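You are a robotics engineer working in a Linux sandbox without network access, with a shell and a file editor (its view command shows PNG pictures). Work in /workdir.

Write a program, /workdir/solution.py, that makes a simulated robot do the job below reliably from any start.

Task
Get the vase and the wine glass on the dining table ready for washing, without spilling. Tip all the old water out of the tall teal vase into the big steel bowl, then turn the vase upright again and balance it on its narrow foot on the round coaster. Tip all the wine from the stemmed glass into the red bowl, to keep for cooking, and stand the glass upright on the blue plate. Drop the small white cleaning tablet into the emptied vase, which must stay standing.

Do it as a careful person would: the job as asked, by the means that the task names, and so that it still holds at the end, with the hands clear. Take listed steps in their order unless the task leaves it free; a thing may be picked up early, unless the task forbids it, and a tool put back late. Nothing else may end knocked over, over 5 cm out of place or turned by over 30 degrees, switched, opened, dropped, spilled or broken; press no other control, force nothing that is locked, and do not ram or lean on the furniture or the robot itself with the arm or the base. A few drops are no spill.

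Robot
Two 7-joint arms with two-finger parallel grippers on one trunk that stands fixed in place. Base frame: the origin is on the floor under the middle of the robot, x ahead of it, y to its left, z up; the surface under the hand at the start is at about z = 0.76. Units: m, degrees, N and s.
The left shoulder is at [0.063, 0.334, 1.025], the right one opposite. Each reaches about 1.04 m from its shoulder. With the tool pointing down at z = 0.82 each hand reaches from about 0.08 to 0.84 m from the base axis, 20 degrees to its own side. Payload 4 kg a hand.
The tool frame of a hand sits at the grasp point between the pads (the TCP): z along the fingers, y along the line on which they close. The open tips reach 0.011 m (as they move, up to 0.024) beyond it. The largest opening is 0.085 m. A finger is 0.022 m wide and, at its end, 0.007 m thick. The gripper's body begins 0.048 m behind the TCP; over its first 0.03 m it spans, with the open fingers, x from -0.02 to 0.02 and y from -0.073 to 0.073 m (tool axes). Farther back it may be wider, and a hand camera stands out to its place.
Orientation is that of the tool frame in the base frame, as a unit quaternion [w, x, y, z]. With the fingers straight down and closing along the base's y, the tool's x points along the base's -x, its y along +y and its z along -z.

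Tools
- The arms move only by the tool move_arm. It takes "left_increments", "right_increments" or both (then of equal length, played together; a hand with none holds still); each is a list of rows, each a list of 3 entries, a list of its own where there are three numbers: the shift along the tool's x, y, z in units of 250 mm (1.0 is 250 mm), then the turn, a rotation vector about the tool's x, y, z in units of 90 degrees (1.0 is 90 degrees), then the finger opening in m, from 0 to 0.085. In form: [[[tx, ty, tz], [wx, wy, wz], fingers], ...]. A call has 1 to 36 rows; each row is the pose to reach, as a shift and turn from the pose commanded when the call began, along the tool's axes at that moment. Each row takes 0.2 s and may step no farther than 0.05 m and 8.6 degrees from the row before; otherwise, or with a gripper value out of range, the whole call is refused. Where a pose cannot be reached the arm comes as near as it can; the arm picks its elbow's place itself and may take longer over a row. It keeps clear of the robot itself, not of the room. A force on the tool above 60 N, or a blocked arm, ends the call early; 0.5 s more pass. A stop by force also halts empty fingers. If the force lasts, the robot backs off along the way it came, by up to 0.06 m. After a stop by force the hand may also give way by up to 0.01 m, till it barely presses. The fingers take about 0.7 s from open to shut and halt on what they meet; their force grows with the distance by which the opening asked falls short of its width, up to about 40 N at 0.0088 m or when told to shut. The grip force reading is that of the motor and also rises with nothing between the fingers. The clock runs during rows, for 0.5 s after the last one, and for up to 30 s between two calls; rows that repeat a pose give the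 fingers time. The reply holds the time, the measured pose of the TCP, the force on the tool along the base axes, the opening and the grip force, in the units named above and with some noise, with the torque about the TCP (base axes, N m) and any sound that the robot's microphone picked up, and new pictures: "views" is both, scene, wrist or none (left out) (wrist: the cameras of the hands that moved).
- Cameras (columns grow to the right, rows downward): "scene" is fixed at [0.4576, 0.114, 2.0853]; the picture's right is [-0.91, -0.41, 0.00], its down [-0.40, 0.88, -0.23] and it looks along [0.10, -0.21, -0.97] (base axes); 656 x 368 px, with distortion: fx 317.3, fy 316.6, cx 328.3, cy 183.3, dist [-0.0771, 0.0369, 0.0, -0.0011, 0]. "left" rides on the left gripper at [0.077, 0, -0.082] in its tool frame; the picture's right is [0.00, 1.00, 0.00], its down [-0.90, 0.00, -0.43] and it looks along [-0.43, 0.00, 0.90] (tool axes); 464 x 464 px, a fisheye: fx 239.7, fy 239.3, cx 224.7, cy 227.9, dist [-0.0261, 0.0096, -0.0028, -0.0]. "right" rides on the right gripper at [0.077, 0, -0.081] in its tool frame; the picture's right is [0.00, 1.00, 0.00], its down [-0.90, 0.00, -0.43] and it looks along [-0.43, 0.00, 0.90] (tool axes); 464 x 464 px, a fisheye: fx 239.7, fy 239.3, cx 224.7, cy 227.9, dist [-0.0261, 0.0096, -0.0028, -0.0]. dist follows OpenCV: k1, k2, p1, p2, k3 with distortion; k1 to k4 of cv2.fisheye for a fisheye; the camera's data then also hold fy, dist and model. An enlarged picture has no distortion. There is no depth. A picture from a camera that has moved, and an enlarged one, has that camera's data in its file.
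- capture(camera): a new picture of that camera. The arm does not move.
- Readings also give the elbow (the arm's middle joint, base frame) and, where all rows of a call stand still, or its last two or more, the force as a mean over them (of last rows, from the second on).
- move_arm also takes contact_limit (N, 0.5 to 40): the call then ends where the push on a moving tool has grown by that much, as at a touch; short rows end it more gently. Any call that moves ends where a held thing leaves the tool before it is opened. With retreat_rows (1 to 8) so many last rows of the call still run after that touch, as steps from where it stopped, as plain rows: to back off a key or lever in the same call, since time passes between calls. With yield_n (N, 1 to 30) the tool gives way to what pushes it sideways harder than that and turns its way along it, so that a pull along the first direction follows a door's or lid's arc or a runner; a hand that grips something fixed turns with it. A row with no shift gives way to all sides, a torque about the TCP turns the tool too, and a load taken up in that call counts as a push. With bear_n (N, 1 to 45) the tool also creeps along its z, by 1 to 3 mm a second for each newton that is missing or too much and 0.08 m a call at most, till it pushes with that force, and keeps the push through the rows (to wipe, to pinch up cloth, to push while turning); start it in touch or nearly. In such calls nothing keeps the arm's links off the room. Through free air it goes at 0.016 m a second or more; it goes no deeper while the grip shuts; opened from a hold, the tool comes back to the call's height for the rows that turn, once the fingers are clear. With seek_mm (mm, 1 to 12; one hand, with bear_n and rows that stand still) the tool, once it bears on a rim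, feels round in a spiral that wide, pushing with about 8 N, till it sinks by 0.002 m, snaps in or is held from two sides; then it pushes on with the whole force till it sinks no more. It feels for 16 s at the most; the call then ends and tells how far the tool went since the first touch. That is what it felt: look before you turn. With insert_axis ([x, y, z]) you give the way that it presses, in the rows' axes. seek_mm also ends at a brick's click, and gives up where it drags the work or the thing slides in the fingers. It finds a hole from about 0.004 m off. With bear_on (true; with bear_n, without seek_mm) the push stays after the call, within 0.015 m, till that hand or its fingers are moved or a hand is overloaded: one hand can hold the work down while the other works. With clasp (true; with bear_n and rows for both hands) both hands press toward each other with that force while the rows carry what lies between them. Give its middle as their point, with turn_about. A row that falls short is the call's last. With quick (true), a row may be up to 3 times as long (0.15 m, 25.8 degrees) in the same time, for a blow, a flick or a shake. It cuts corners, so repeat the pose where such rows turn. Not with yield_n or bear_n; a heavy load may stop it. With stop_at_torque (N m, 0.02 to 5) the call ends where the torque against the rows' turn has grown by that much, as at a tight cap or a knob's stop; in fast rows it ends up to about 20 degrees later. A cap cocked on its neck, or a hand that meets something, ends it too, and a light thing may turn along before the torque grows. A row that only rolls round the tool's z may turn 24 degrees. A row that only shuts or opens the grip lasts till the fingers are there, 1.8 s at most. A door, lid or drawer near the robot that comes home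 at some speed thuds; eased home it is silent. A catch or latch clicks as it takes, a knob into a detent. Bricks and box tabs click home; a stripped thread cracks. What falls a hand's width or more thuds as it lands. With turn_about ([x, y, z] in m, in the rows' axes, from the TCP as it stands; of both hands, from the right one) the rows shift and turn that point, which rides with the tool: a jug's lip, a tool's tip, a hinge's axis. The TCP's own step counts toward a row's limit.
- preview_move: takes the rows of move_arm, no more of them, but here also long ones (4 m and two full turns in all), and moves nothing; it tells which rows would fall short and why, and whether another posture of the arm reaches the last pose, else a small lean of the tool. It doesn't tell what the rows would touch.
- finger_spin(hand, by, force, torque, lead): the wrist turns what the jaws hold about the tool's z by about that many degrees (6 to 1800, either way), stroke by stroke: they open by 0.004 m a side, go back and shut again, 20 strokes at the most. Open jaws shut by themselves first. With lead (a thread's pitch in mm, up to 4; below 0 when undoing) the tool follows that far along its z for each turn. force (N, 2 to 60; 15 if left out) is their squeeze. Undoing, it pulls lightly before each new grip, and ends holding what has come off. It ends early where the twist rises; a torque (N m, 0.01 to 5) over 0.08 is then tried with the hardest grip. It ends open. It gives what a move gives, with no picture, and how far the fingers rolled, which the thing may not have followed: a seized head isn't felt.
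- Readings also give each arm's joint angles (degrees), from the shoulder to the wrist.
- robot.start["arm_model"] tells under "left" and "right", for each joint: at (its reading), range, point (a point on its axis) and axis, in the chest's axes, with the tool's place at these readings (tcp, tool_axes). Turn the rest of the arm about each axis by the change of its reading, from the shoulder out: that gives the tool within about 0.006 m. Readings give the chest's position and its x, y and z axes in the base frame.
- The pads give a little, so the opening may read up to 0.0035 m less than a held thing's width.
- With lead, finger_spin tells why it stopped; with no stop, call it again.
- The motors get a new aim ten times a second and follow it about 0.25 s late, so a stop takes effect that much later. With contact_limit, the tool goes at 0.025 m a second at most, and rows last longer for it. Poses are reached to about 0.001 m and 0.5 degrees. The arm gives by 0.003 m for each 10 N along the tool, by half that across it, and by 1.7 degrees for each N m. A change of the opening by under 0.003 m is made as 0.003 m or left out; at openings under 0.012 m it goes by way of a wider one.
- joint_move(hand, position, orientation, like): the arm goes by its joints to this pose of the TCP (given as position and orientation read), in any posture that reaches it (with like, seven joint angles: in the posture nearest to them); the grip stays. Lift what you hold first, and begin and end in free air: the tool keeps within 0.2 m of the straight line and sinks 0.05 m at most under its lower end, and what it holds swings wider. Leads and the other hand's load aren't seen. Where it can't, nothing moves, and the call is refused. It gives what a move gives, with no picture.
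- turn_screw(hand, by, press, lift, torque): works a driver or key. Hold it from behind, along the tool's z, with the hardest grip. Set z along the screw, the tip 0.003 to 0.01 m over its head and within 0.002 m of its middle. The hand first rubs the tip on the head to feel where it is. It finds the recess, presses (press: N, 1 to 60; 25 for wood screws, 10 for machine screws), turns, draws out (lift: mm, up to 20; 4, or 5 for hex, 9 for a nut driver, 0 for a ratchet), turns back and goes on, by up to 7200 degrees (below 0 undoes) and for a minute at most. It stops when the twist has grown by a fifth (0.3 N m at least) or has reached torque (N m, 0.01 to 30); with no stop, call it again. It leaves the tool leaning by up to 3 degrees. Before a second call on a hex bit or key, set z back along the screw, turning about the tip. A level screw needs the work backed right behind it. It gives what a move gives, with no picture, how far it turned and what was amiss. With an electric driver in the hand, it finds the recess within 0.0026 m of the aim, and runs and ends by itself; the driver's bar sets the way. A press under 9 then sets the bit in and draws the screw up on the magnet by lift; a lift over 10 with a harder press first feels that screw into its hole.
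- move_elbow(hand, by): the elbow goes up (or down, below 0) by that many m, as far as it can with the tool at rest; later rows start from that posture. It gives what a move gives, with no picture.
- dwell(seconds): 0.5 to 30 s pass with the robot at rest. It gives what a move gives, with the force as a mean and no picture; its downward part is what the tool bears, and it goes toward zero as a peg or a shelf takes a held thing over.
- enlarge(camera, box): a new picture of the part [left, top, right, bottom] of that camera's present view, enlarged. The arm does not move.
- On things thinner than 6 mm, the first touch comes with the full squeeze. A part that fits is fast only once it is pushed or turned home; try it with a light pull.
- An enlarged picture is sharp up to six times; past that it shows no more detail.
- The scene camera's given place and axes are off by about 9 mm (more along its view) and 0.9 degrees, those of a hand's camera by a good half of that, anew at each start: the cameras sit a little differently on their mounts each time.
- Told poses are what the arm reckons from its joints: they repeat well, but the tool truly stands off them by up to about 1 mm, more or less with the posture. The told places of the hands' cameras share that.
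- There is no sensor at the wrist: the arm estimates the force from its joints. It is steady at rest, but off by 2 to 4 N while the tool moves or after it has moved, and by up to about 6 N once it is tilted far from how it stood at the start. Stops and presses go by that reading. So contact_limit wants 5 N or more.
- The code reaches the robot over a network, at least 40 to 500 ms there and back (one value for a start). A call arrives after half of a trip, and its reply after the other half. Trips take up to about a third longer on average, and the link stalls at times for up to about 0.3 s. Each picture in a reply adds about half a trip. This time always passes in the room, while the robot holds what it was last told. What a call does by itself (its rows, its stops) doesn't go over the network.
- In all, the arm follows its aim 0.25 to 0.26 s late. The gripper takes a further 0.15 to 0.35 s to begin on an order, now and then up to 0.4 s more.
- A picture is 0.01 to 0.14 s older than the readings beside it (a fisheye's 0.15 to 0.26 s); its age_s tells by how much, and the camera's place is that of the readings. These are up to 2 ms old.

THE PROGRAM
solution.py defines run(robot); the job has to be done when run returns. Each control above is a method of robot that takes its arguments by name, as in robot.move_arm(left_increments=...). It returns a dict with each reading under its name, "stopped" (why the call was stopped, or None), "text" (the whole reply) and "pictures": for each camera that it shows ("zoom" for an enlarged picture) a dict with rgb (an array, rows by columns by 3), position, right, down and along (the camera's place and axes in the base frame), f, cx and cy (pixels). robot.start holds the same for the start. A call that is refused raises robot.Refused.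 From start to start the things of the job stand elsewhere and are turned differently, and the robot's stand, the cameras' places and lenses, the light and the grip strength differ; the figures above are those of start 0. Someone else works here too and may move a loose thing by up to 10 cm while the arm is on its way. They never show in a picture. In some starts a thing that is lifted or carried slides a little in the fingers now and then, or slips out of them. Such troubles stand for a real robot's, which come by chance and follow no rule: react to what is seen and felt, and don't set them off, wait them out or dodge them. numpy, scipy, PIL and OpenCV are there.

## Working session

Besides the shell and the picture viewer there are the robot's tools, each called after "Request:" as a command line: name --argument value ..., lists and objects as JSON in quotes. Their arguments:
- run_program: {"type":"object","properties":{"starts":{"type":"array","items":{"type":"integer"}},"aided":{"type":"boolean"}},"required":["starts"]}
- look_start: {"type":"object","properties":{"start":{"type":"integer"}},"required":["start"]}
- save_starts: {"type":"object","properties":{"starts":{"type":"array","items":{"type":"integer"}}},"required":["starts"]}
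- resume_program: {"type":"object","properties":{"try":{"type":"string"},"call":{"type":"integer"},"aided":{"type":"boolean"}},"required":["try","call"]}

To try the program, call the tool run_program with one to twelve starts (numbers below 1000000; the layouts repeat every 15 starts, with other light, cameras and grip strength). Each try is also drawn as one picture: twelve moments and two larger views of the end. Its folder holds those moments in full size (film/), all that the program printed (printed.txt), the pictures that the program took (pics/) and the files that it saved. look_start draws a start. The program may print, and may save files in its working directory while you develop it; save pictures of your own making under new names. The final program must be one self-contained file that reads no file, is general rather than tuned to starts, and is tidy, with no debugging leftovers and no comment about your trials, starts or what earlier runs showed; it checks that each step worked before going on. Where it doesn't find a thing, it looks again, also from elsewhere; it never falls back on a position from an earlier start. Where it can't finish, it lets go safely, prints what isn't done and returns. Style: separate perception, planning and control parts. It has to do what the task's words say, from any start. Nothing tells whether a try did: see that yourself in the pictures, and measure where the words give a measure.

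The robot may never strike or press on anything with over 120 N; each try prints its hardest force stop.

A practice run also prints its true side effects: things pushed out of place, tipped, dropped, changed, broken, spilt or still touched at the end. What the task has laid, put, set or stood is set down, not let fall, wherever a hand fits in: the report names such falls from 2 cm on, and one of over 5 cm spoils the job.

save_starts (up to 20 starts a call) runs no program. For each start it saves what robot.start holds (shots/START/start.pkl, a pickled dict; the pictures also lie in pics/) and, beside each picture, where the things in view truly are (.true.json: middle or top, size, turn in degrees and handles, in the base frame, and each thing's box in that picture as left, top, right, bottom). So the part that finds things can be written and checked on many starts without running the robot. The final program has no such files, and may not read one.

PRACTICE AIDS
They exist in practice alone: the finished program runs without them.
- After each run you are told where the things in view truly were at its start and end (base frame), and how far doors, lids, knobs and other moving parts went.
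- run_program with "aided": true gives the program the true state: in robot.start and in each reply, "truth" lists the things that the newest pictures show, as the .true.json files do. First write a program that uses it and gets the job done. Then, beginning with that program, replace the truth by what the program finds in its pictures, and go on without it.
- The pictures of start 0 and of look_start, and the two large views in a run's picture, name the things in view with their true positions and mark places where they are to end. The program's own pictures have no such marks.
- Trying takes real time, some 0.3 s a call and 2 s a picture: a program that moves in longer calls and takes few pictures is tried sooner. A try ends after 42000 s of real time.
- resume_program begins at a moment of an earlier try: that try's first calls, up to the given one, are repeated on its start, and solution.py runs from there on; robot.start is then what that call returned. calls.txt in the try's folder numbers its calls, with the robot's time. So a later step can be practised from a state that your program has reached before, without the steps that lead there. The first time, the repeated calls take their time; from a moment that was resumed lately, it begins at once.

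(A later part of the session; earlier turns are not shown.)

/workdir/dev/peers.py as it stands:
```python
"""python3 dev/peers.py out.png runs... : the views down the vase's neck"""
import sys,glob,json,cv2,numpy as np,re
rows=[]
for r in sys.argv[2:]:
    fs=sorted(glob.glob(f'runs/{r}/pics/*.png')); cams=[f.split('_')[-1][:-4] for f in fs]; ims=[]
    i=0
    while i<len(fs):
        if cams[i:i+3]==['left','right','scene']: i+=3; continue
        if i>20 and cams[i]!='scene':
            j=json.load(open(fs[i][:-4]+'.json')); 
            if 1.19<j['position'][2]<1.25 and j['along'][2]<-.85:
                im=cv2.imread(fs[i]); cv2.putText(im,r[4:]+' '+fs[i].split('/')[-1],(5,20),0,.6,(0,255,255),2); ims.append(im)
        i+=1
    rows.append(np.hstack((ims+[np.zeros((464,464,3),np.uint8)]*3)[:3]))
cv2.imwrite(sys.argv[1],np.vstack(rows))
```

View /tmp/pe2.png

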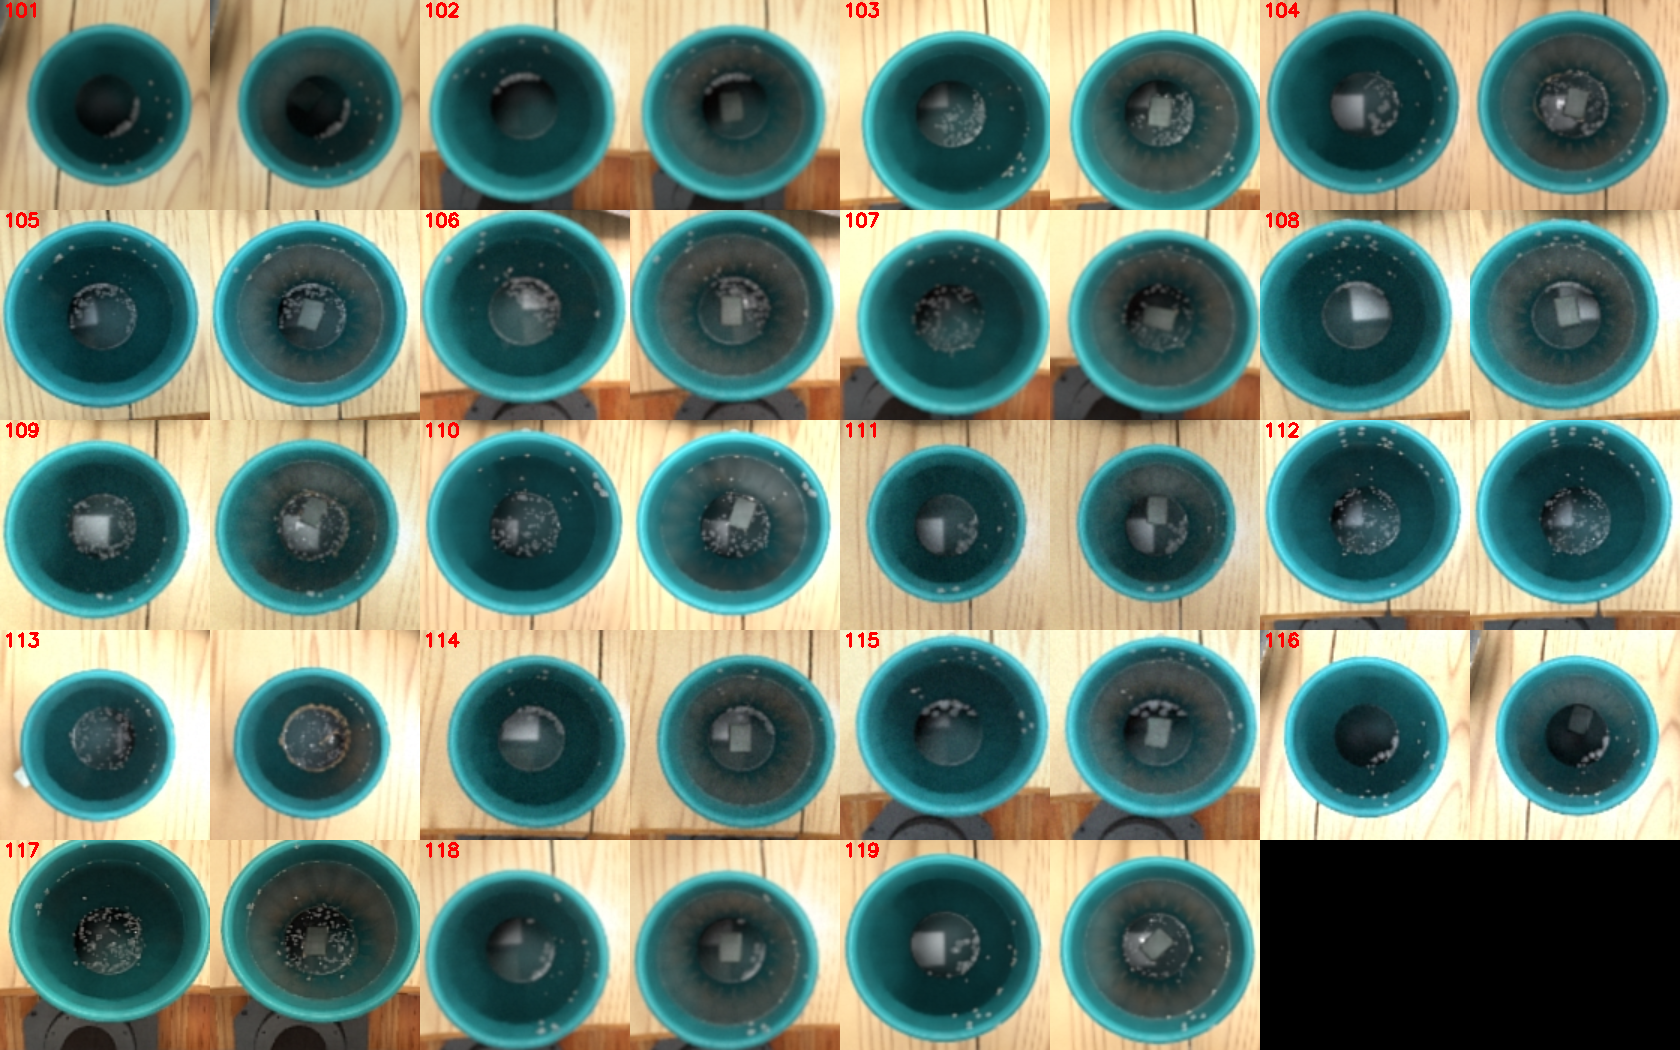

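```bash
cd /workdir && python3 dev/peers.py /tmp/pe.png 040_start113 && python3 - <<'E'
import cv2,numpy as np,glob
im=cv2.imread('/tmp/pe.png')
fs=sorted(glob.glob('runs/040_start113/pics/*.png'))[-14:]; print([f.split('/')[-1] for f in fs])
last=[cv2.resize(cv2.imread(f),(464,464)) for f in fs[-10:] if 'scene' not in f][-6:]
cv2.imwrite('/tmp/pe3.png',np.vstack([im,np.hstack(last[:3]),np.hstack(last[3:])]))
E
tail -32 runs/040_start113/calls.txt | tr '\n' ';'
```

```text
['213_scene.png', '218_left.png', '219_right.png', '220_scene.png', '224_left.png', '225_right.png', '226_scene.png', '228_left.png', '229_right.png', '230_scene.png', '237_left.png', '242_left.png', '243_right.png', '244_scene.png']
181 347.7 s capture;182 347.9 s capture;183 349.9 s move_arm;184 352.4 s move_arm;185 354.3 s move_arm;186 356.3 s move_arm;187 356.5 s capture;188 356.7 s capture;189 356.9 s capture;190 360.5 s move_arm;191 365.8 s joint_move;192 367.2 s move_arm;193 367.4 s capture;194 367.6 s capture;195 367.8 s capture;196 370.4 s move_arm;197 370.5 s capture;198 370.7 s capture;199 370.9 s capture;200 373.4 s move_arm;201 375.3 s move_arm;202 378.3 s move_arm;203 379.8 s move_arm;204 380.9 s joint_move;205 382.5 s move_arm;206 382.7 s capture;207 384.4 s move_arm;208 390.2 s joint_move;209 391.9 s move_arm;210 392.0 s capture;211 392.2 s capture;212 392.4 s capture;
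```

View /tmp/pe3.png

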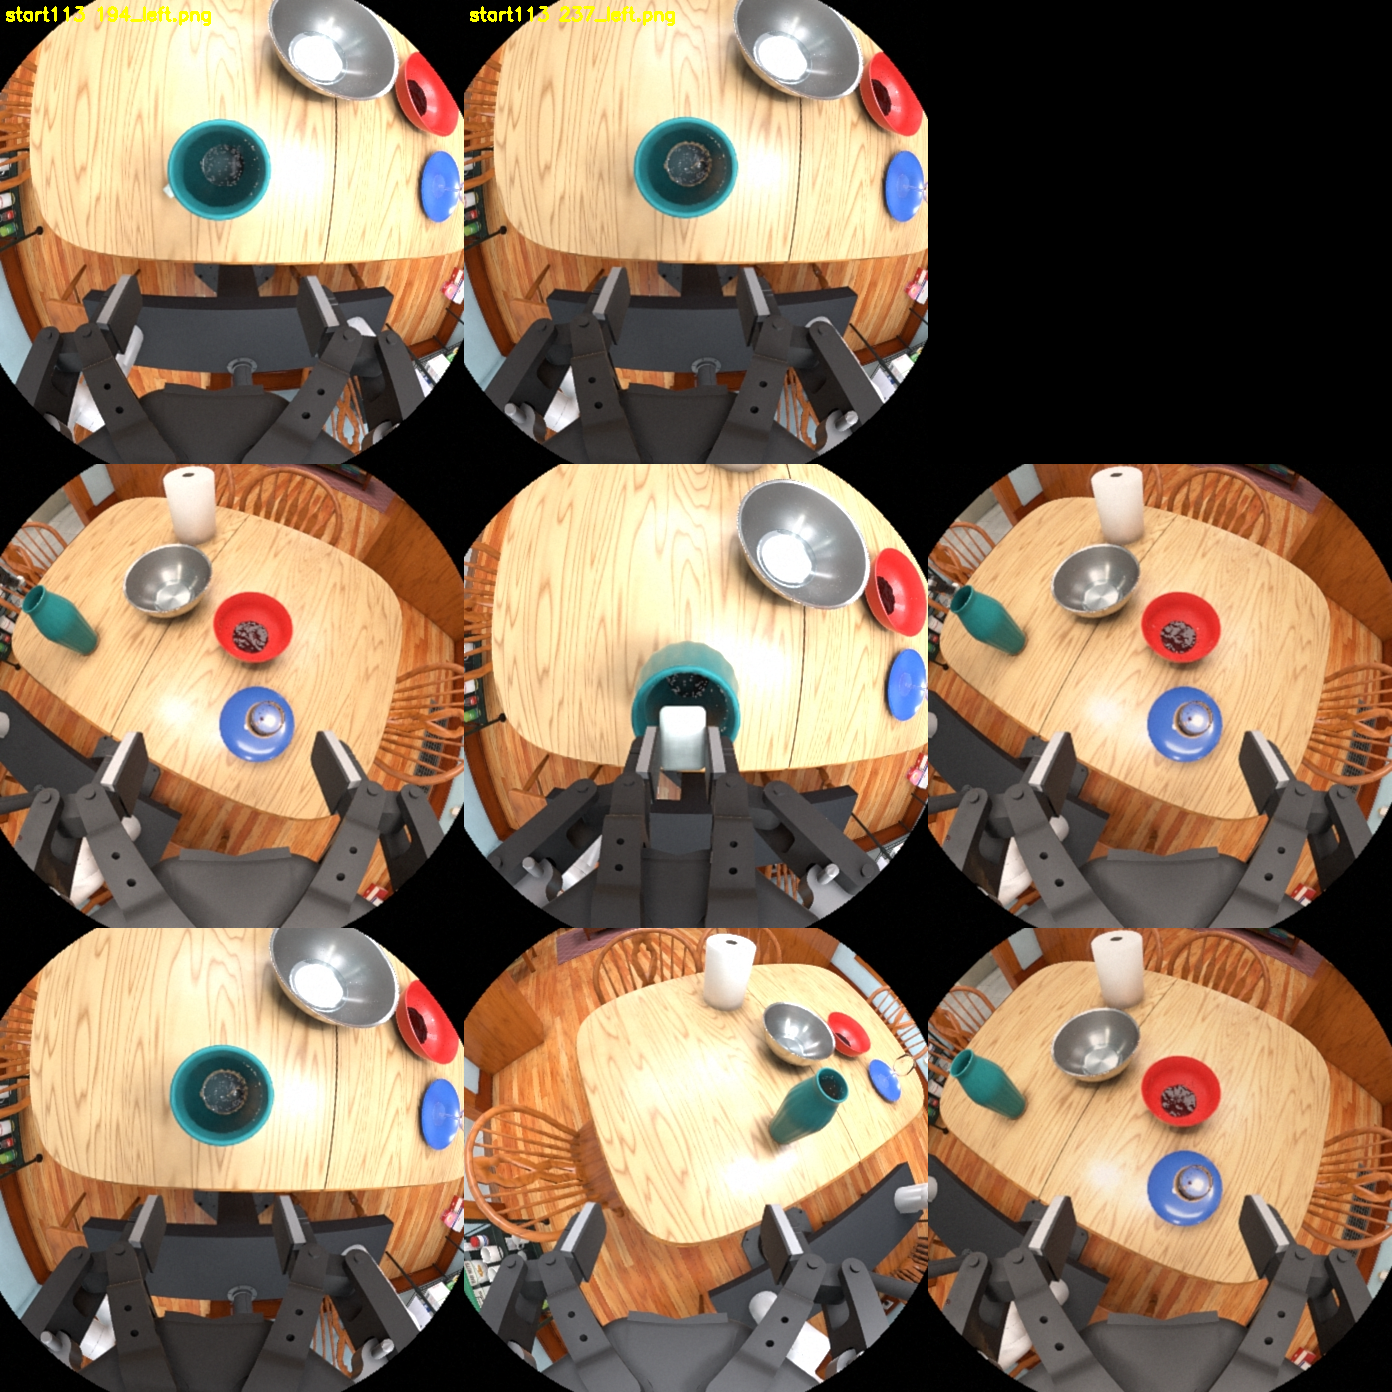

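```bash
cd /workdir && wc -l src/*.py && cat src/f_job.py
```

```text
  138 src/a_common.py
  393 src/b_perception.py
  119 src/c_kin.py
  410 src/d_plan.py
  135 src/e_rig.py
  413 src/f_job.py
 1608 total


class Job:
    """The steps of the job, each one checked before the next begins."""

    def __init__(self, robot):
        self.rig, self.eyes = Rig(robot), Eyes(robot)
        self.views = self.eyes.views_of(robot.start)
        self.places, self.seen, self.hard_to_see = {}, set(), set()
        self.emptied = set()
        self.tablet_in_vase = False
        self.planner = Planner(robot.start, self.places, self.emptied, self.rig.joints)
        # The hand that carries something, that thing, and the tool's pose when it took it.
        self.carrier = self.carried = self.taken_at = None
        self.hold = None

    # ----- looking -----

    def notice(self, views, shape, anywhere=False):
        """Updates a thing's place if the views show it, near its last place or anywhere."""
        known = {thing: place for thing, place in self.places.items() if not (anywhere and thing is shape)}
        place = self.eyes.find(shape, views, known)
        if place is None or self.planner.is_inside_arm(shape, place):
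            return False
        self.places[shape] = place
        self.seen.add(shape)
        return True

    def off_centre(self, chore):
        """How far a vessel stands from the middle of its stand."""
        if self.carried is chore.vessel or not {chore.vessel, chore.stand} <= set(self.places):
            return np.inf
        return pose_gap(self.places[chore.vessel], self.planner.on_stand(chore))[0]

    def is_hidden(self, shape):
        return (shape is self.carried or shape is TABLET and self.tablet_in_vase
                or shape is COASTER and self.off_centre(WATER) < 0.04)

    def look(self):
        self.views, self.seen = self.eyes.capture(CAMERAS), set()
        for shape in THINGS:
            if not self.is_hidden(shape):
                self.notice(self.views, shape)

    def seek(self, *shapes):
        """Looks from other sides, with the free hands, for those things that the last look didn't show."""
        views = list(self.views)
        for shape in (shape for shape in shapes if shape not in self.seen):
            for hand in (hand for hand in HANDS if hand != self.carrier):
                aim = self.places.get(shape, shift(0.6, 0.2 * outward(hand), TABLE_Z))
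                for pose in self.planner.lookouts(hand, aim, self.bend(hand)):
                    if shape not in self.seen:
                        self.travel(hand, pose, self.bend(hand))
                        views += self.eyes.capture([hand])
                        self.notice(views, shape)
                self.park(hand)
            if shape not in self.seen and not self.notice(views, shape, anywhere=True):
                raise Missing(f"found no {shape.name}")

    def verify(self, *needed):
        """Looks again, and raises if anything has been moved or is slipping from the fingers."""
        before = dict(self.places)
        self.look()
        if self.carried:
            self.verify_held()
        if self.carried in (VASE, GLASS):
            self.verify_seated()
        self.seek(*needed)
        for shape, place in before.items():
            if pose_gap(place, self.places[shape])[0] > 0.02:
                raise Moved(f"the {shape.name} has been moved")

    def verify_held(self):
        if not self.rig.grips(self.carrier):
            raise Failed(f"the {self.carried.name} has left the fingers")

    def verify_seated(self):
        self.gauge_slide()
        if abs(self.hold.slide) > SLIDE_LIMIT and self.carried not in self.emptied:
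            raise Failed(f"the {self.carried.name} has slid too far to be tipped")

    def verify_no_wine(self):
        if self.eyes.sees_wine_at(*self.eyes.capture([self.carrier]), self.rig.pose(self.carrier)):
            self.emptied.remove(GLASS)
            raise Failed("there is still wine in the glass")

    def survey(self):
        """Turns the hands to the table, and calibrates the cameras on what they see meanwhile."""
        for share in (0.5, 1):
            for hand in HANDS:
                start, goal = self.rig.joints(hand), self.planner.above(hand, rest_pose(hand), 1)
                self.rig.swing(hand, self.planner.arms[hand], start + share * (goal - start))
            self.views += self.eyes.capture(CAMERAS if share == 1 else HANDS)
        self.eyes.calibrate(self.views)
        for shape in THINGS:
            self.notice(self.views, shape)

    # ----- moving -----

    def bend(self, hand):
        return 1 if self.rig.joints(hand)[5] > 0 else -1

    def reach(self, hand, goal):
        """Goes straight to a pose near by, or by the joints if that would run into their limits."""
        if self.planner.can_go_straight(hand, goal):
            self.rig.move(hand, goal, FREE)
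        else:
            self.rig.swing(hand, self.planner.arms[hand], self.planner.joints_for(hand, goal, self.bend(hand)))

    def travel(self, hand, goal, bend):
        """Rises over everything on the table, swings across, looks, and comes down to the goal."""
        arm, pose = self.planner.arms[hand], self.rig.pose(hand)
        if np.less(pose_gap(pose, goal), (0.01, 3)).all():
            return
        if pose[2, 3] < TRAVEL_Z - 0.02:
            self.reach(hand, arm.forward(self.planner.above(hand, pose, self.bend(hand)))[0])
        for joints in self.planner.joint_route(hand, self.planner.above(hand, goal, bend)):
            self.rig.swing(hand, arm, joints)
        if goal[2, 3] < TRAVEL_Z - 0.1:
            self.verify()
        if pose_gap(self.rig.pose(hand), goal)[0] > 0.005:
            self.reach(hand, goal)

    def park(self, hand):
        self.travel(hand, rest_pose(hand), self.bend(hand))
        if self.rig.fingers[hand] < OPEN:
            self.rig.grip(hand, OPEN)

    def close_in(self, hand, shape, stages, bend):
        """Goes through poses that lead to a thing, correcting each by a new look at it."""
        planned = self.places[shape]
        self.park(other(hand))
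        self.travel(hand, stages[0], bend)
        way_back = []
        try:
            for stage in stages[1:]:
                way_back.insert(0, self.rig.pose(hand))
                self.verify()
                if shape not in self.seen | self.hard_to_see:
                    self.hard_to_see.add(shape)
                    raise Moved(f"the {shape.name} does not show where it was")
                if pose_gap(planned, self.places[shape])[1] > 15:
                    raise Moved(f"the {shape.name} has been turned")
                goal = self.places[shape] @ np.linalg.inv(planned) @ stage
                self.rig.move(hand, goal, CAREFUL, contact_limit=10)
        except Failed:
            self.rig.follow({hand: [self.rig.pose(hand), *way_back]}, CAREFUL)
            raise

    def take(self, hand, shape, width, squeeze):
        """Closes the fingers on a thing and lifts it off."""
        self.carrier, self.carried, self.taken_at = hand, shape, self.rig.pose(hand)
        if abs(self.rig.grip(hand, width - squeeze) - width) > 0.006:
            raise Failed(f"the fingers missed the {shape.name}")
        self.rig.move(hand, shift(z=0.02) @ self.taken_at, CAREFUL)

    def let_go(self):
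        """Opens the fingers and backs off; from the vase, which may lean on one of them, over its rim."""
        hand, shape = self.carrier, self.carried
        self.carrier = self.carried = None
        self.rig.grip(hand, TABLET_OPENING if shape is TABLET else OPEN)
        pose = self.rig.pose(hand)
        if pose[2, 3] < TRAVEL_Z - 0.02:
            clear = shift(z=0.035 if shape is VASE else 0) @ pose
            self.rig.follow({hand: [pose, clear, clear @ shift(z=-BACK_OFF)]}, CAREFUL)

    # ----- the vase and the glass -----

    def held_foot(self):
        return self.hold.foot(self.rig.pose(self.carrier))

    def gauge_slide(self):
        """Notes how far the vessel has slid: the vase by the last look, the glass by its taper."""
        if self.carried is VASE:
            gripped = self.held_foot() @ shift(z=self.hold.slide)
            self.hold.slide = self.eyes.measure_slide(self.views[CAMERAS.index(self.carrier)], gripped)
        else:
            self.hold.slide = max(-0.04, (self.rig.read(self.carrier, "opening") - WINE.grip_width) / GLASS_TAPER)

    def carry(self, way):
        if way.merit < HOPELESS:
            raise Failed(f"the {self.carrier} arm cannot take the {self.carried.name} there")
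        try:
            self.rig.follow({self.carrier: way.path}, CARRY)
            self.rig.move(self.carrier, way.path[-1], CAREFUL)
        finally:
            self.places[self.carried] = shift(*self.held_foot()[:3, 3])

    def carry_over(self, place):
        self.carry(self.planner.carry_over(self.hold, self.rig.joints(self.carrier), place))

    def lay_fingers_on(self, helper, pose):
        """Closes in on the vessel's side until the holding hand feels the push."""
        twists = []
        for gap in (0.006, 0.001, -0.001, -0.003, -0.005, -0.008):
            self.rig.move(helper, pose @ shift(-gap), CAREFUL)
            self.rig.wait(0.5)
            twists.append(self.rig.twist(self.carrier))
            if abs(twists[-1] - twists[0]) > 0.12:
                return
        raise Failed("the supporting fingers did not meet the vase")

    def drain(self):
        """Waits until the load on the hands has stopped falling."""
        loads = []
        while len(loads) < 2 or loads[-2] - loads[-1] > 0.25:
            self.rig.wait(2)
            loads.append(self.rig.load())
        self.verify_held()

    def tip_out(self, pour):
        """Tips the vessel slowly while it runs, lets it drip off, and turns it upright again."""
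        try:
            self.rig.follow(pour.paths(0, DRY_TILT), CARRY)
            self.verify()
            self.rig.follow(pour.paths(DRY_TILT, pour.tilts[-1]), CAREFUL)
            self.drain()
            self.emptied.add(self.carried)
        finally:
            self.rig.follow(pour.paths(pour.tilt_at(self.carrier, self.rig.pose(self.carrier)), 0), CARRY)

    def tip_out_with_help(self, pour):
        helper = other(self.carrier)
        on_vase = pour.start(helper)
        beside, back = on_vase @ shift(-0.025), on_vase @ HELPER_BACK
        self.rig.grip(helper, 0)
        self.travel(helper, back, -1)
        try:
            self.rig.move(helper, beside, CARRY)
            self.verify()
            self.lay_fingers_on(helper, on_vase)
            self.tip_out(pour)
        finally:
            self.rig.follow({helper: [self.rig.pose(helper), beside, back]}, CARRY)

    def empty(self, chore):
        self.verify(chore.bowl)
        carry, pour = self.planner.pour(self.hold, self.rig.joints(self.carrier))
        self.carry(carry)
        self.verify(chore.bowl)
        try:
            (self.tip_out_with_help if chore.two_handed else self.tip_out)(pour)
        finally:
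            self.park(other(self.carrier))
        if self.carried is GLASS:
            self.verify_no_wine()

    def upright_at(self, place):
        """The tool's pose that stands the held vessel on a place without turning it."""
        facing = self.held_foot()[:2, 0]
        return heading(*place[:3, 3], np.degrees(np.arctan2(facing[1], facing[0]))) @ self.hold.tool

    def lower(self, place):
        self.rig.move(self.carrier, shift(z=0.025) @ self.upright_at(place), CAREFUL)

    def set_down(self, place):
        """Feels down until the vessel's foot bears on the place, and lets go.

        A touch that comes too early only counts if it comes three times at the same height.
        """
        goal, heights = self.upright_at(place), [np.inf, np.inf]
        while self.rig.grips(self.carrier) and self.rig.feel(self.carrier, shift(z=-0.016) @ goal):
            heights.append(self.rig.pose(self.carrier)[2, 3])
            if heights[-1] < goal[2, 3] + 0.004 or heights[-3] - heights[-1] < 0.002:
                break
        self.places[self.carried] = place
        self.let_go()

    def stand(self, chore):
        """Puts the vessel on its stand, allowing for a vase that hangs askew."""
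        if pose_gap(self.held_foot(), self.planner.on_stand(chore))[0] > 0.05:
            self.verify()
            self.carry_over(self.planner.on_stand(chore))
            self.verify(chore.stand)
        self.lower(self.planner.on_stand(chore))
        self.verify()
        aim = self.planner.on_stand(chore)
        if self.carried is VASE:
            aim = shift(*-self.eyes.measure_sway(self.views, self.held_foot())) @ aim
            self.lower(aim)
        self.set_down(aim)

    def do_chore(self, chore):
        """Empties a vessel and stands it in its place, as far as that is still to do."""
        if not self.carried:
            self.seek(chore.vessel, *{chore.bowl, chore.stand} - set(self.places))
            self.hold, grip = self.planner.choose_hold(chore)
            self.close_in(self.hold.hand, chore.vessel, self.planner.approach(chore.vessel, grip), -1)
            self.take(self.hold.hand, chore.vessel, chore.grip_width, chore.squeeze)
        if chore.vessel not in self.emptied:
            self.empty(chore)
        self.stand(chore)

    # ----- the tablet -----

    def pick_tablet(self):
        self.seek(TABLET)
        hand, stages, width = self.planner.tablet_approach()
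        self.rig.grip(hand, TABLET_OPENING)
        self.close_in(hand, TABLET, stages, 1)
        self.take(hand, TABLET, width, squeeze=0.007)
        self.rig.move(hand, stages[0], CARRY)
        self.verify(VASE)

    def peer_into_vase(self):
        hand, pose = self.planner.peering()
        self.park(other(hand))
        self.travel(hand, pose, 1)
        self.tablet_in_vase = self.eyes.sees_tablet_in(*self.eyes.capture([hand]), self.places[VASE])

    def do_tablet(self):
        """Drops the tablet into the vase. If it doesn't show in there, it is looked for on the table."""
        if not self.carried:
            if TABLET not in self.seen or not self.eyes.vase_bottoms:
                self.peer_into_vase()
            if self.tablet_in_vase:
                return
            self.pick_tablet()
        self.close_in(self.carrier, VASE, self.planner.tablet_drop(self.carrier)[0], 1)
        self.verify_held()
        self.let_go()
        self.peer_into_vase()
        if not self.tablet_in_vase:
            self.clear_hands()
            self.tablet_in_vase = not self.notice(self.eyes.capture(CAMERAS), TABLET, anywhere=True)

    # ----- the whole job -----

    def put_back(self):
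        """Sets down what is held: where it was taken, or a vessel that has left there on a free spot."""
        hand = self.carrier
        has_left = pose_gap(self.rig.pose(hand), self.taken_at)[0] > 0.04
        if self.carried is TABLET:
            if has_left:
                self.travel(hand, self.taken_at @ shift(z=-0.08), 1)
            self.rig.feel(hand, self.taken_at)
            self.let_go()
            return
        self.look()
        self.gauge_slide()
        spot = self.places[self.carried]
        if has_left:
            spot = self.planner.free_spot(self.carried, self.rig.pose(hand))
            self.carry_over(spot)
            self.lower(spot)
        self.set_down(spot)

    def clear_hands(self):
        if self.carried:
            self.rig.wait(1)
            if self.rig.grips(self.carrier):
                self.put_back()
            else:
                self.let_go()
        for hand in HANDS:
            self.park(hand)

    def take_stock(self, failure):
        """Looks at how things stand, with the hands clear unless a thing has merely been moved."""
        if not self.places:
            self.survey()
            return
        if not isinstance(failure, Moved):
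            self.clear_hands()
        self.look()
        self.seek(*self.emptied - {self.carried})
        if self.is_hidden(COASTER):
            self.notice(self.views, COASTER)

    def to_do(self):
        """What is not done yet, in the task's order: the thing to handle, and the step in words."""
        steps = []
        for chore in (WATER, WINE):
            if chore.vessel not in self.emptied:
                steps.append((chore.vessel, f"tipping the {chore.vessel.name} out into the {chore.bowl.name}"))
            if self.off_centre(chore) > chore.leeway or chore.vessel not in self.seen:
                steps.append((chore.vessel, f"standing the {chore.vessel.name} on the {chore.stand.name}"))
        if not self.tablet_in_vase:
            steps.append((TABLET, "dropping the tablet into the vase"))
        return steps

    def run(self):
        handlers = {VASE: partial(self.do_chore, WATER), GLASS: partial(self.do_chore, WINE), TABLET: self.do_tablet}
        failure = None
        for _ in range(ROUNDS):
            try:
                self.take_stock(failure)
                if not self.to_do():
                    print("The job is done.")
                    return
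                handlers[self.carried or self.to_do()[0][0]]()
                failure = None
            except Failed as error:
                print(f"A step did not work: {error}")
                if isinstance(error, Missing) and isinstance(failure, Missing):
                    break
                failure = error
        self.give_up()

    def give_up(self):
        for _ in range(3):
            try:
                self.clear_hands()
                self.look()
                break
            except Failed as error:
                print(f"The hands are not clear yet: {error}")
        for _, step in self.to_do():
            print(f"Not done: {step}")


def run(robot):
    Job(robot).run()
```

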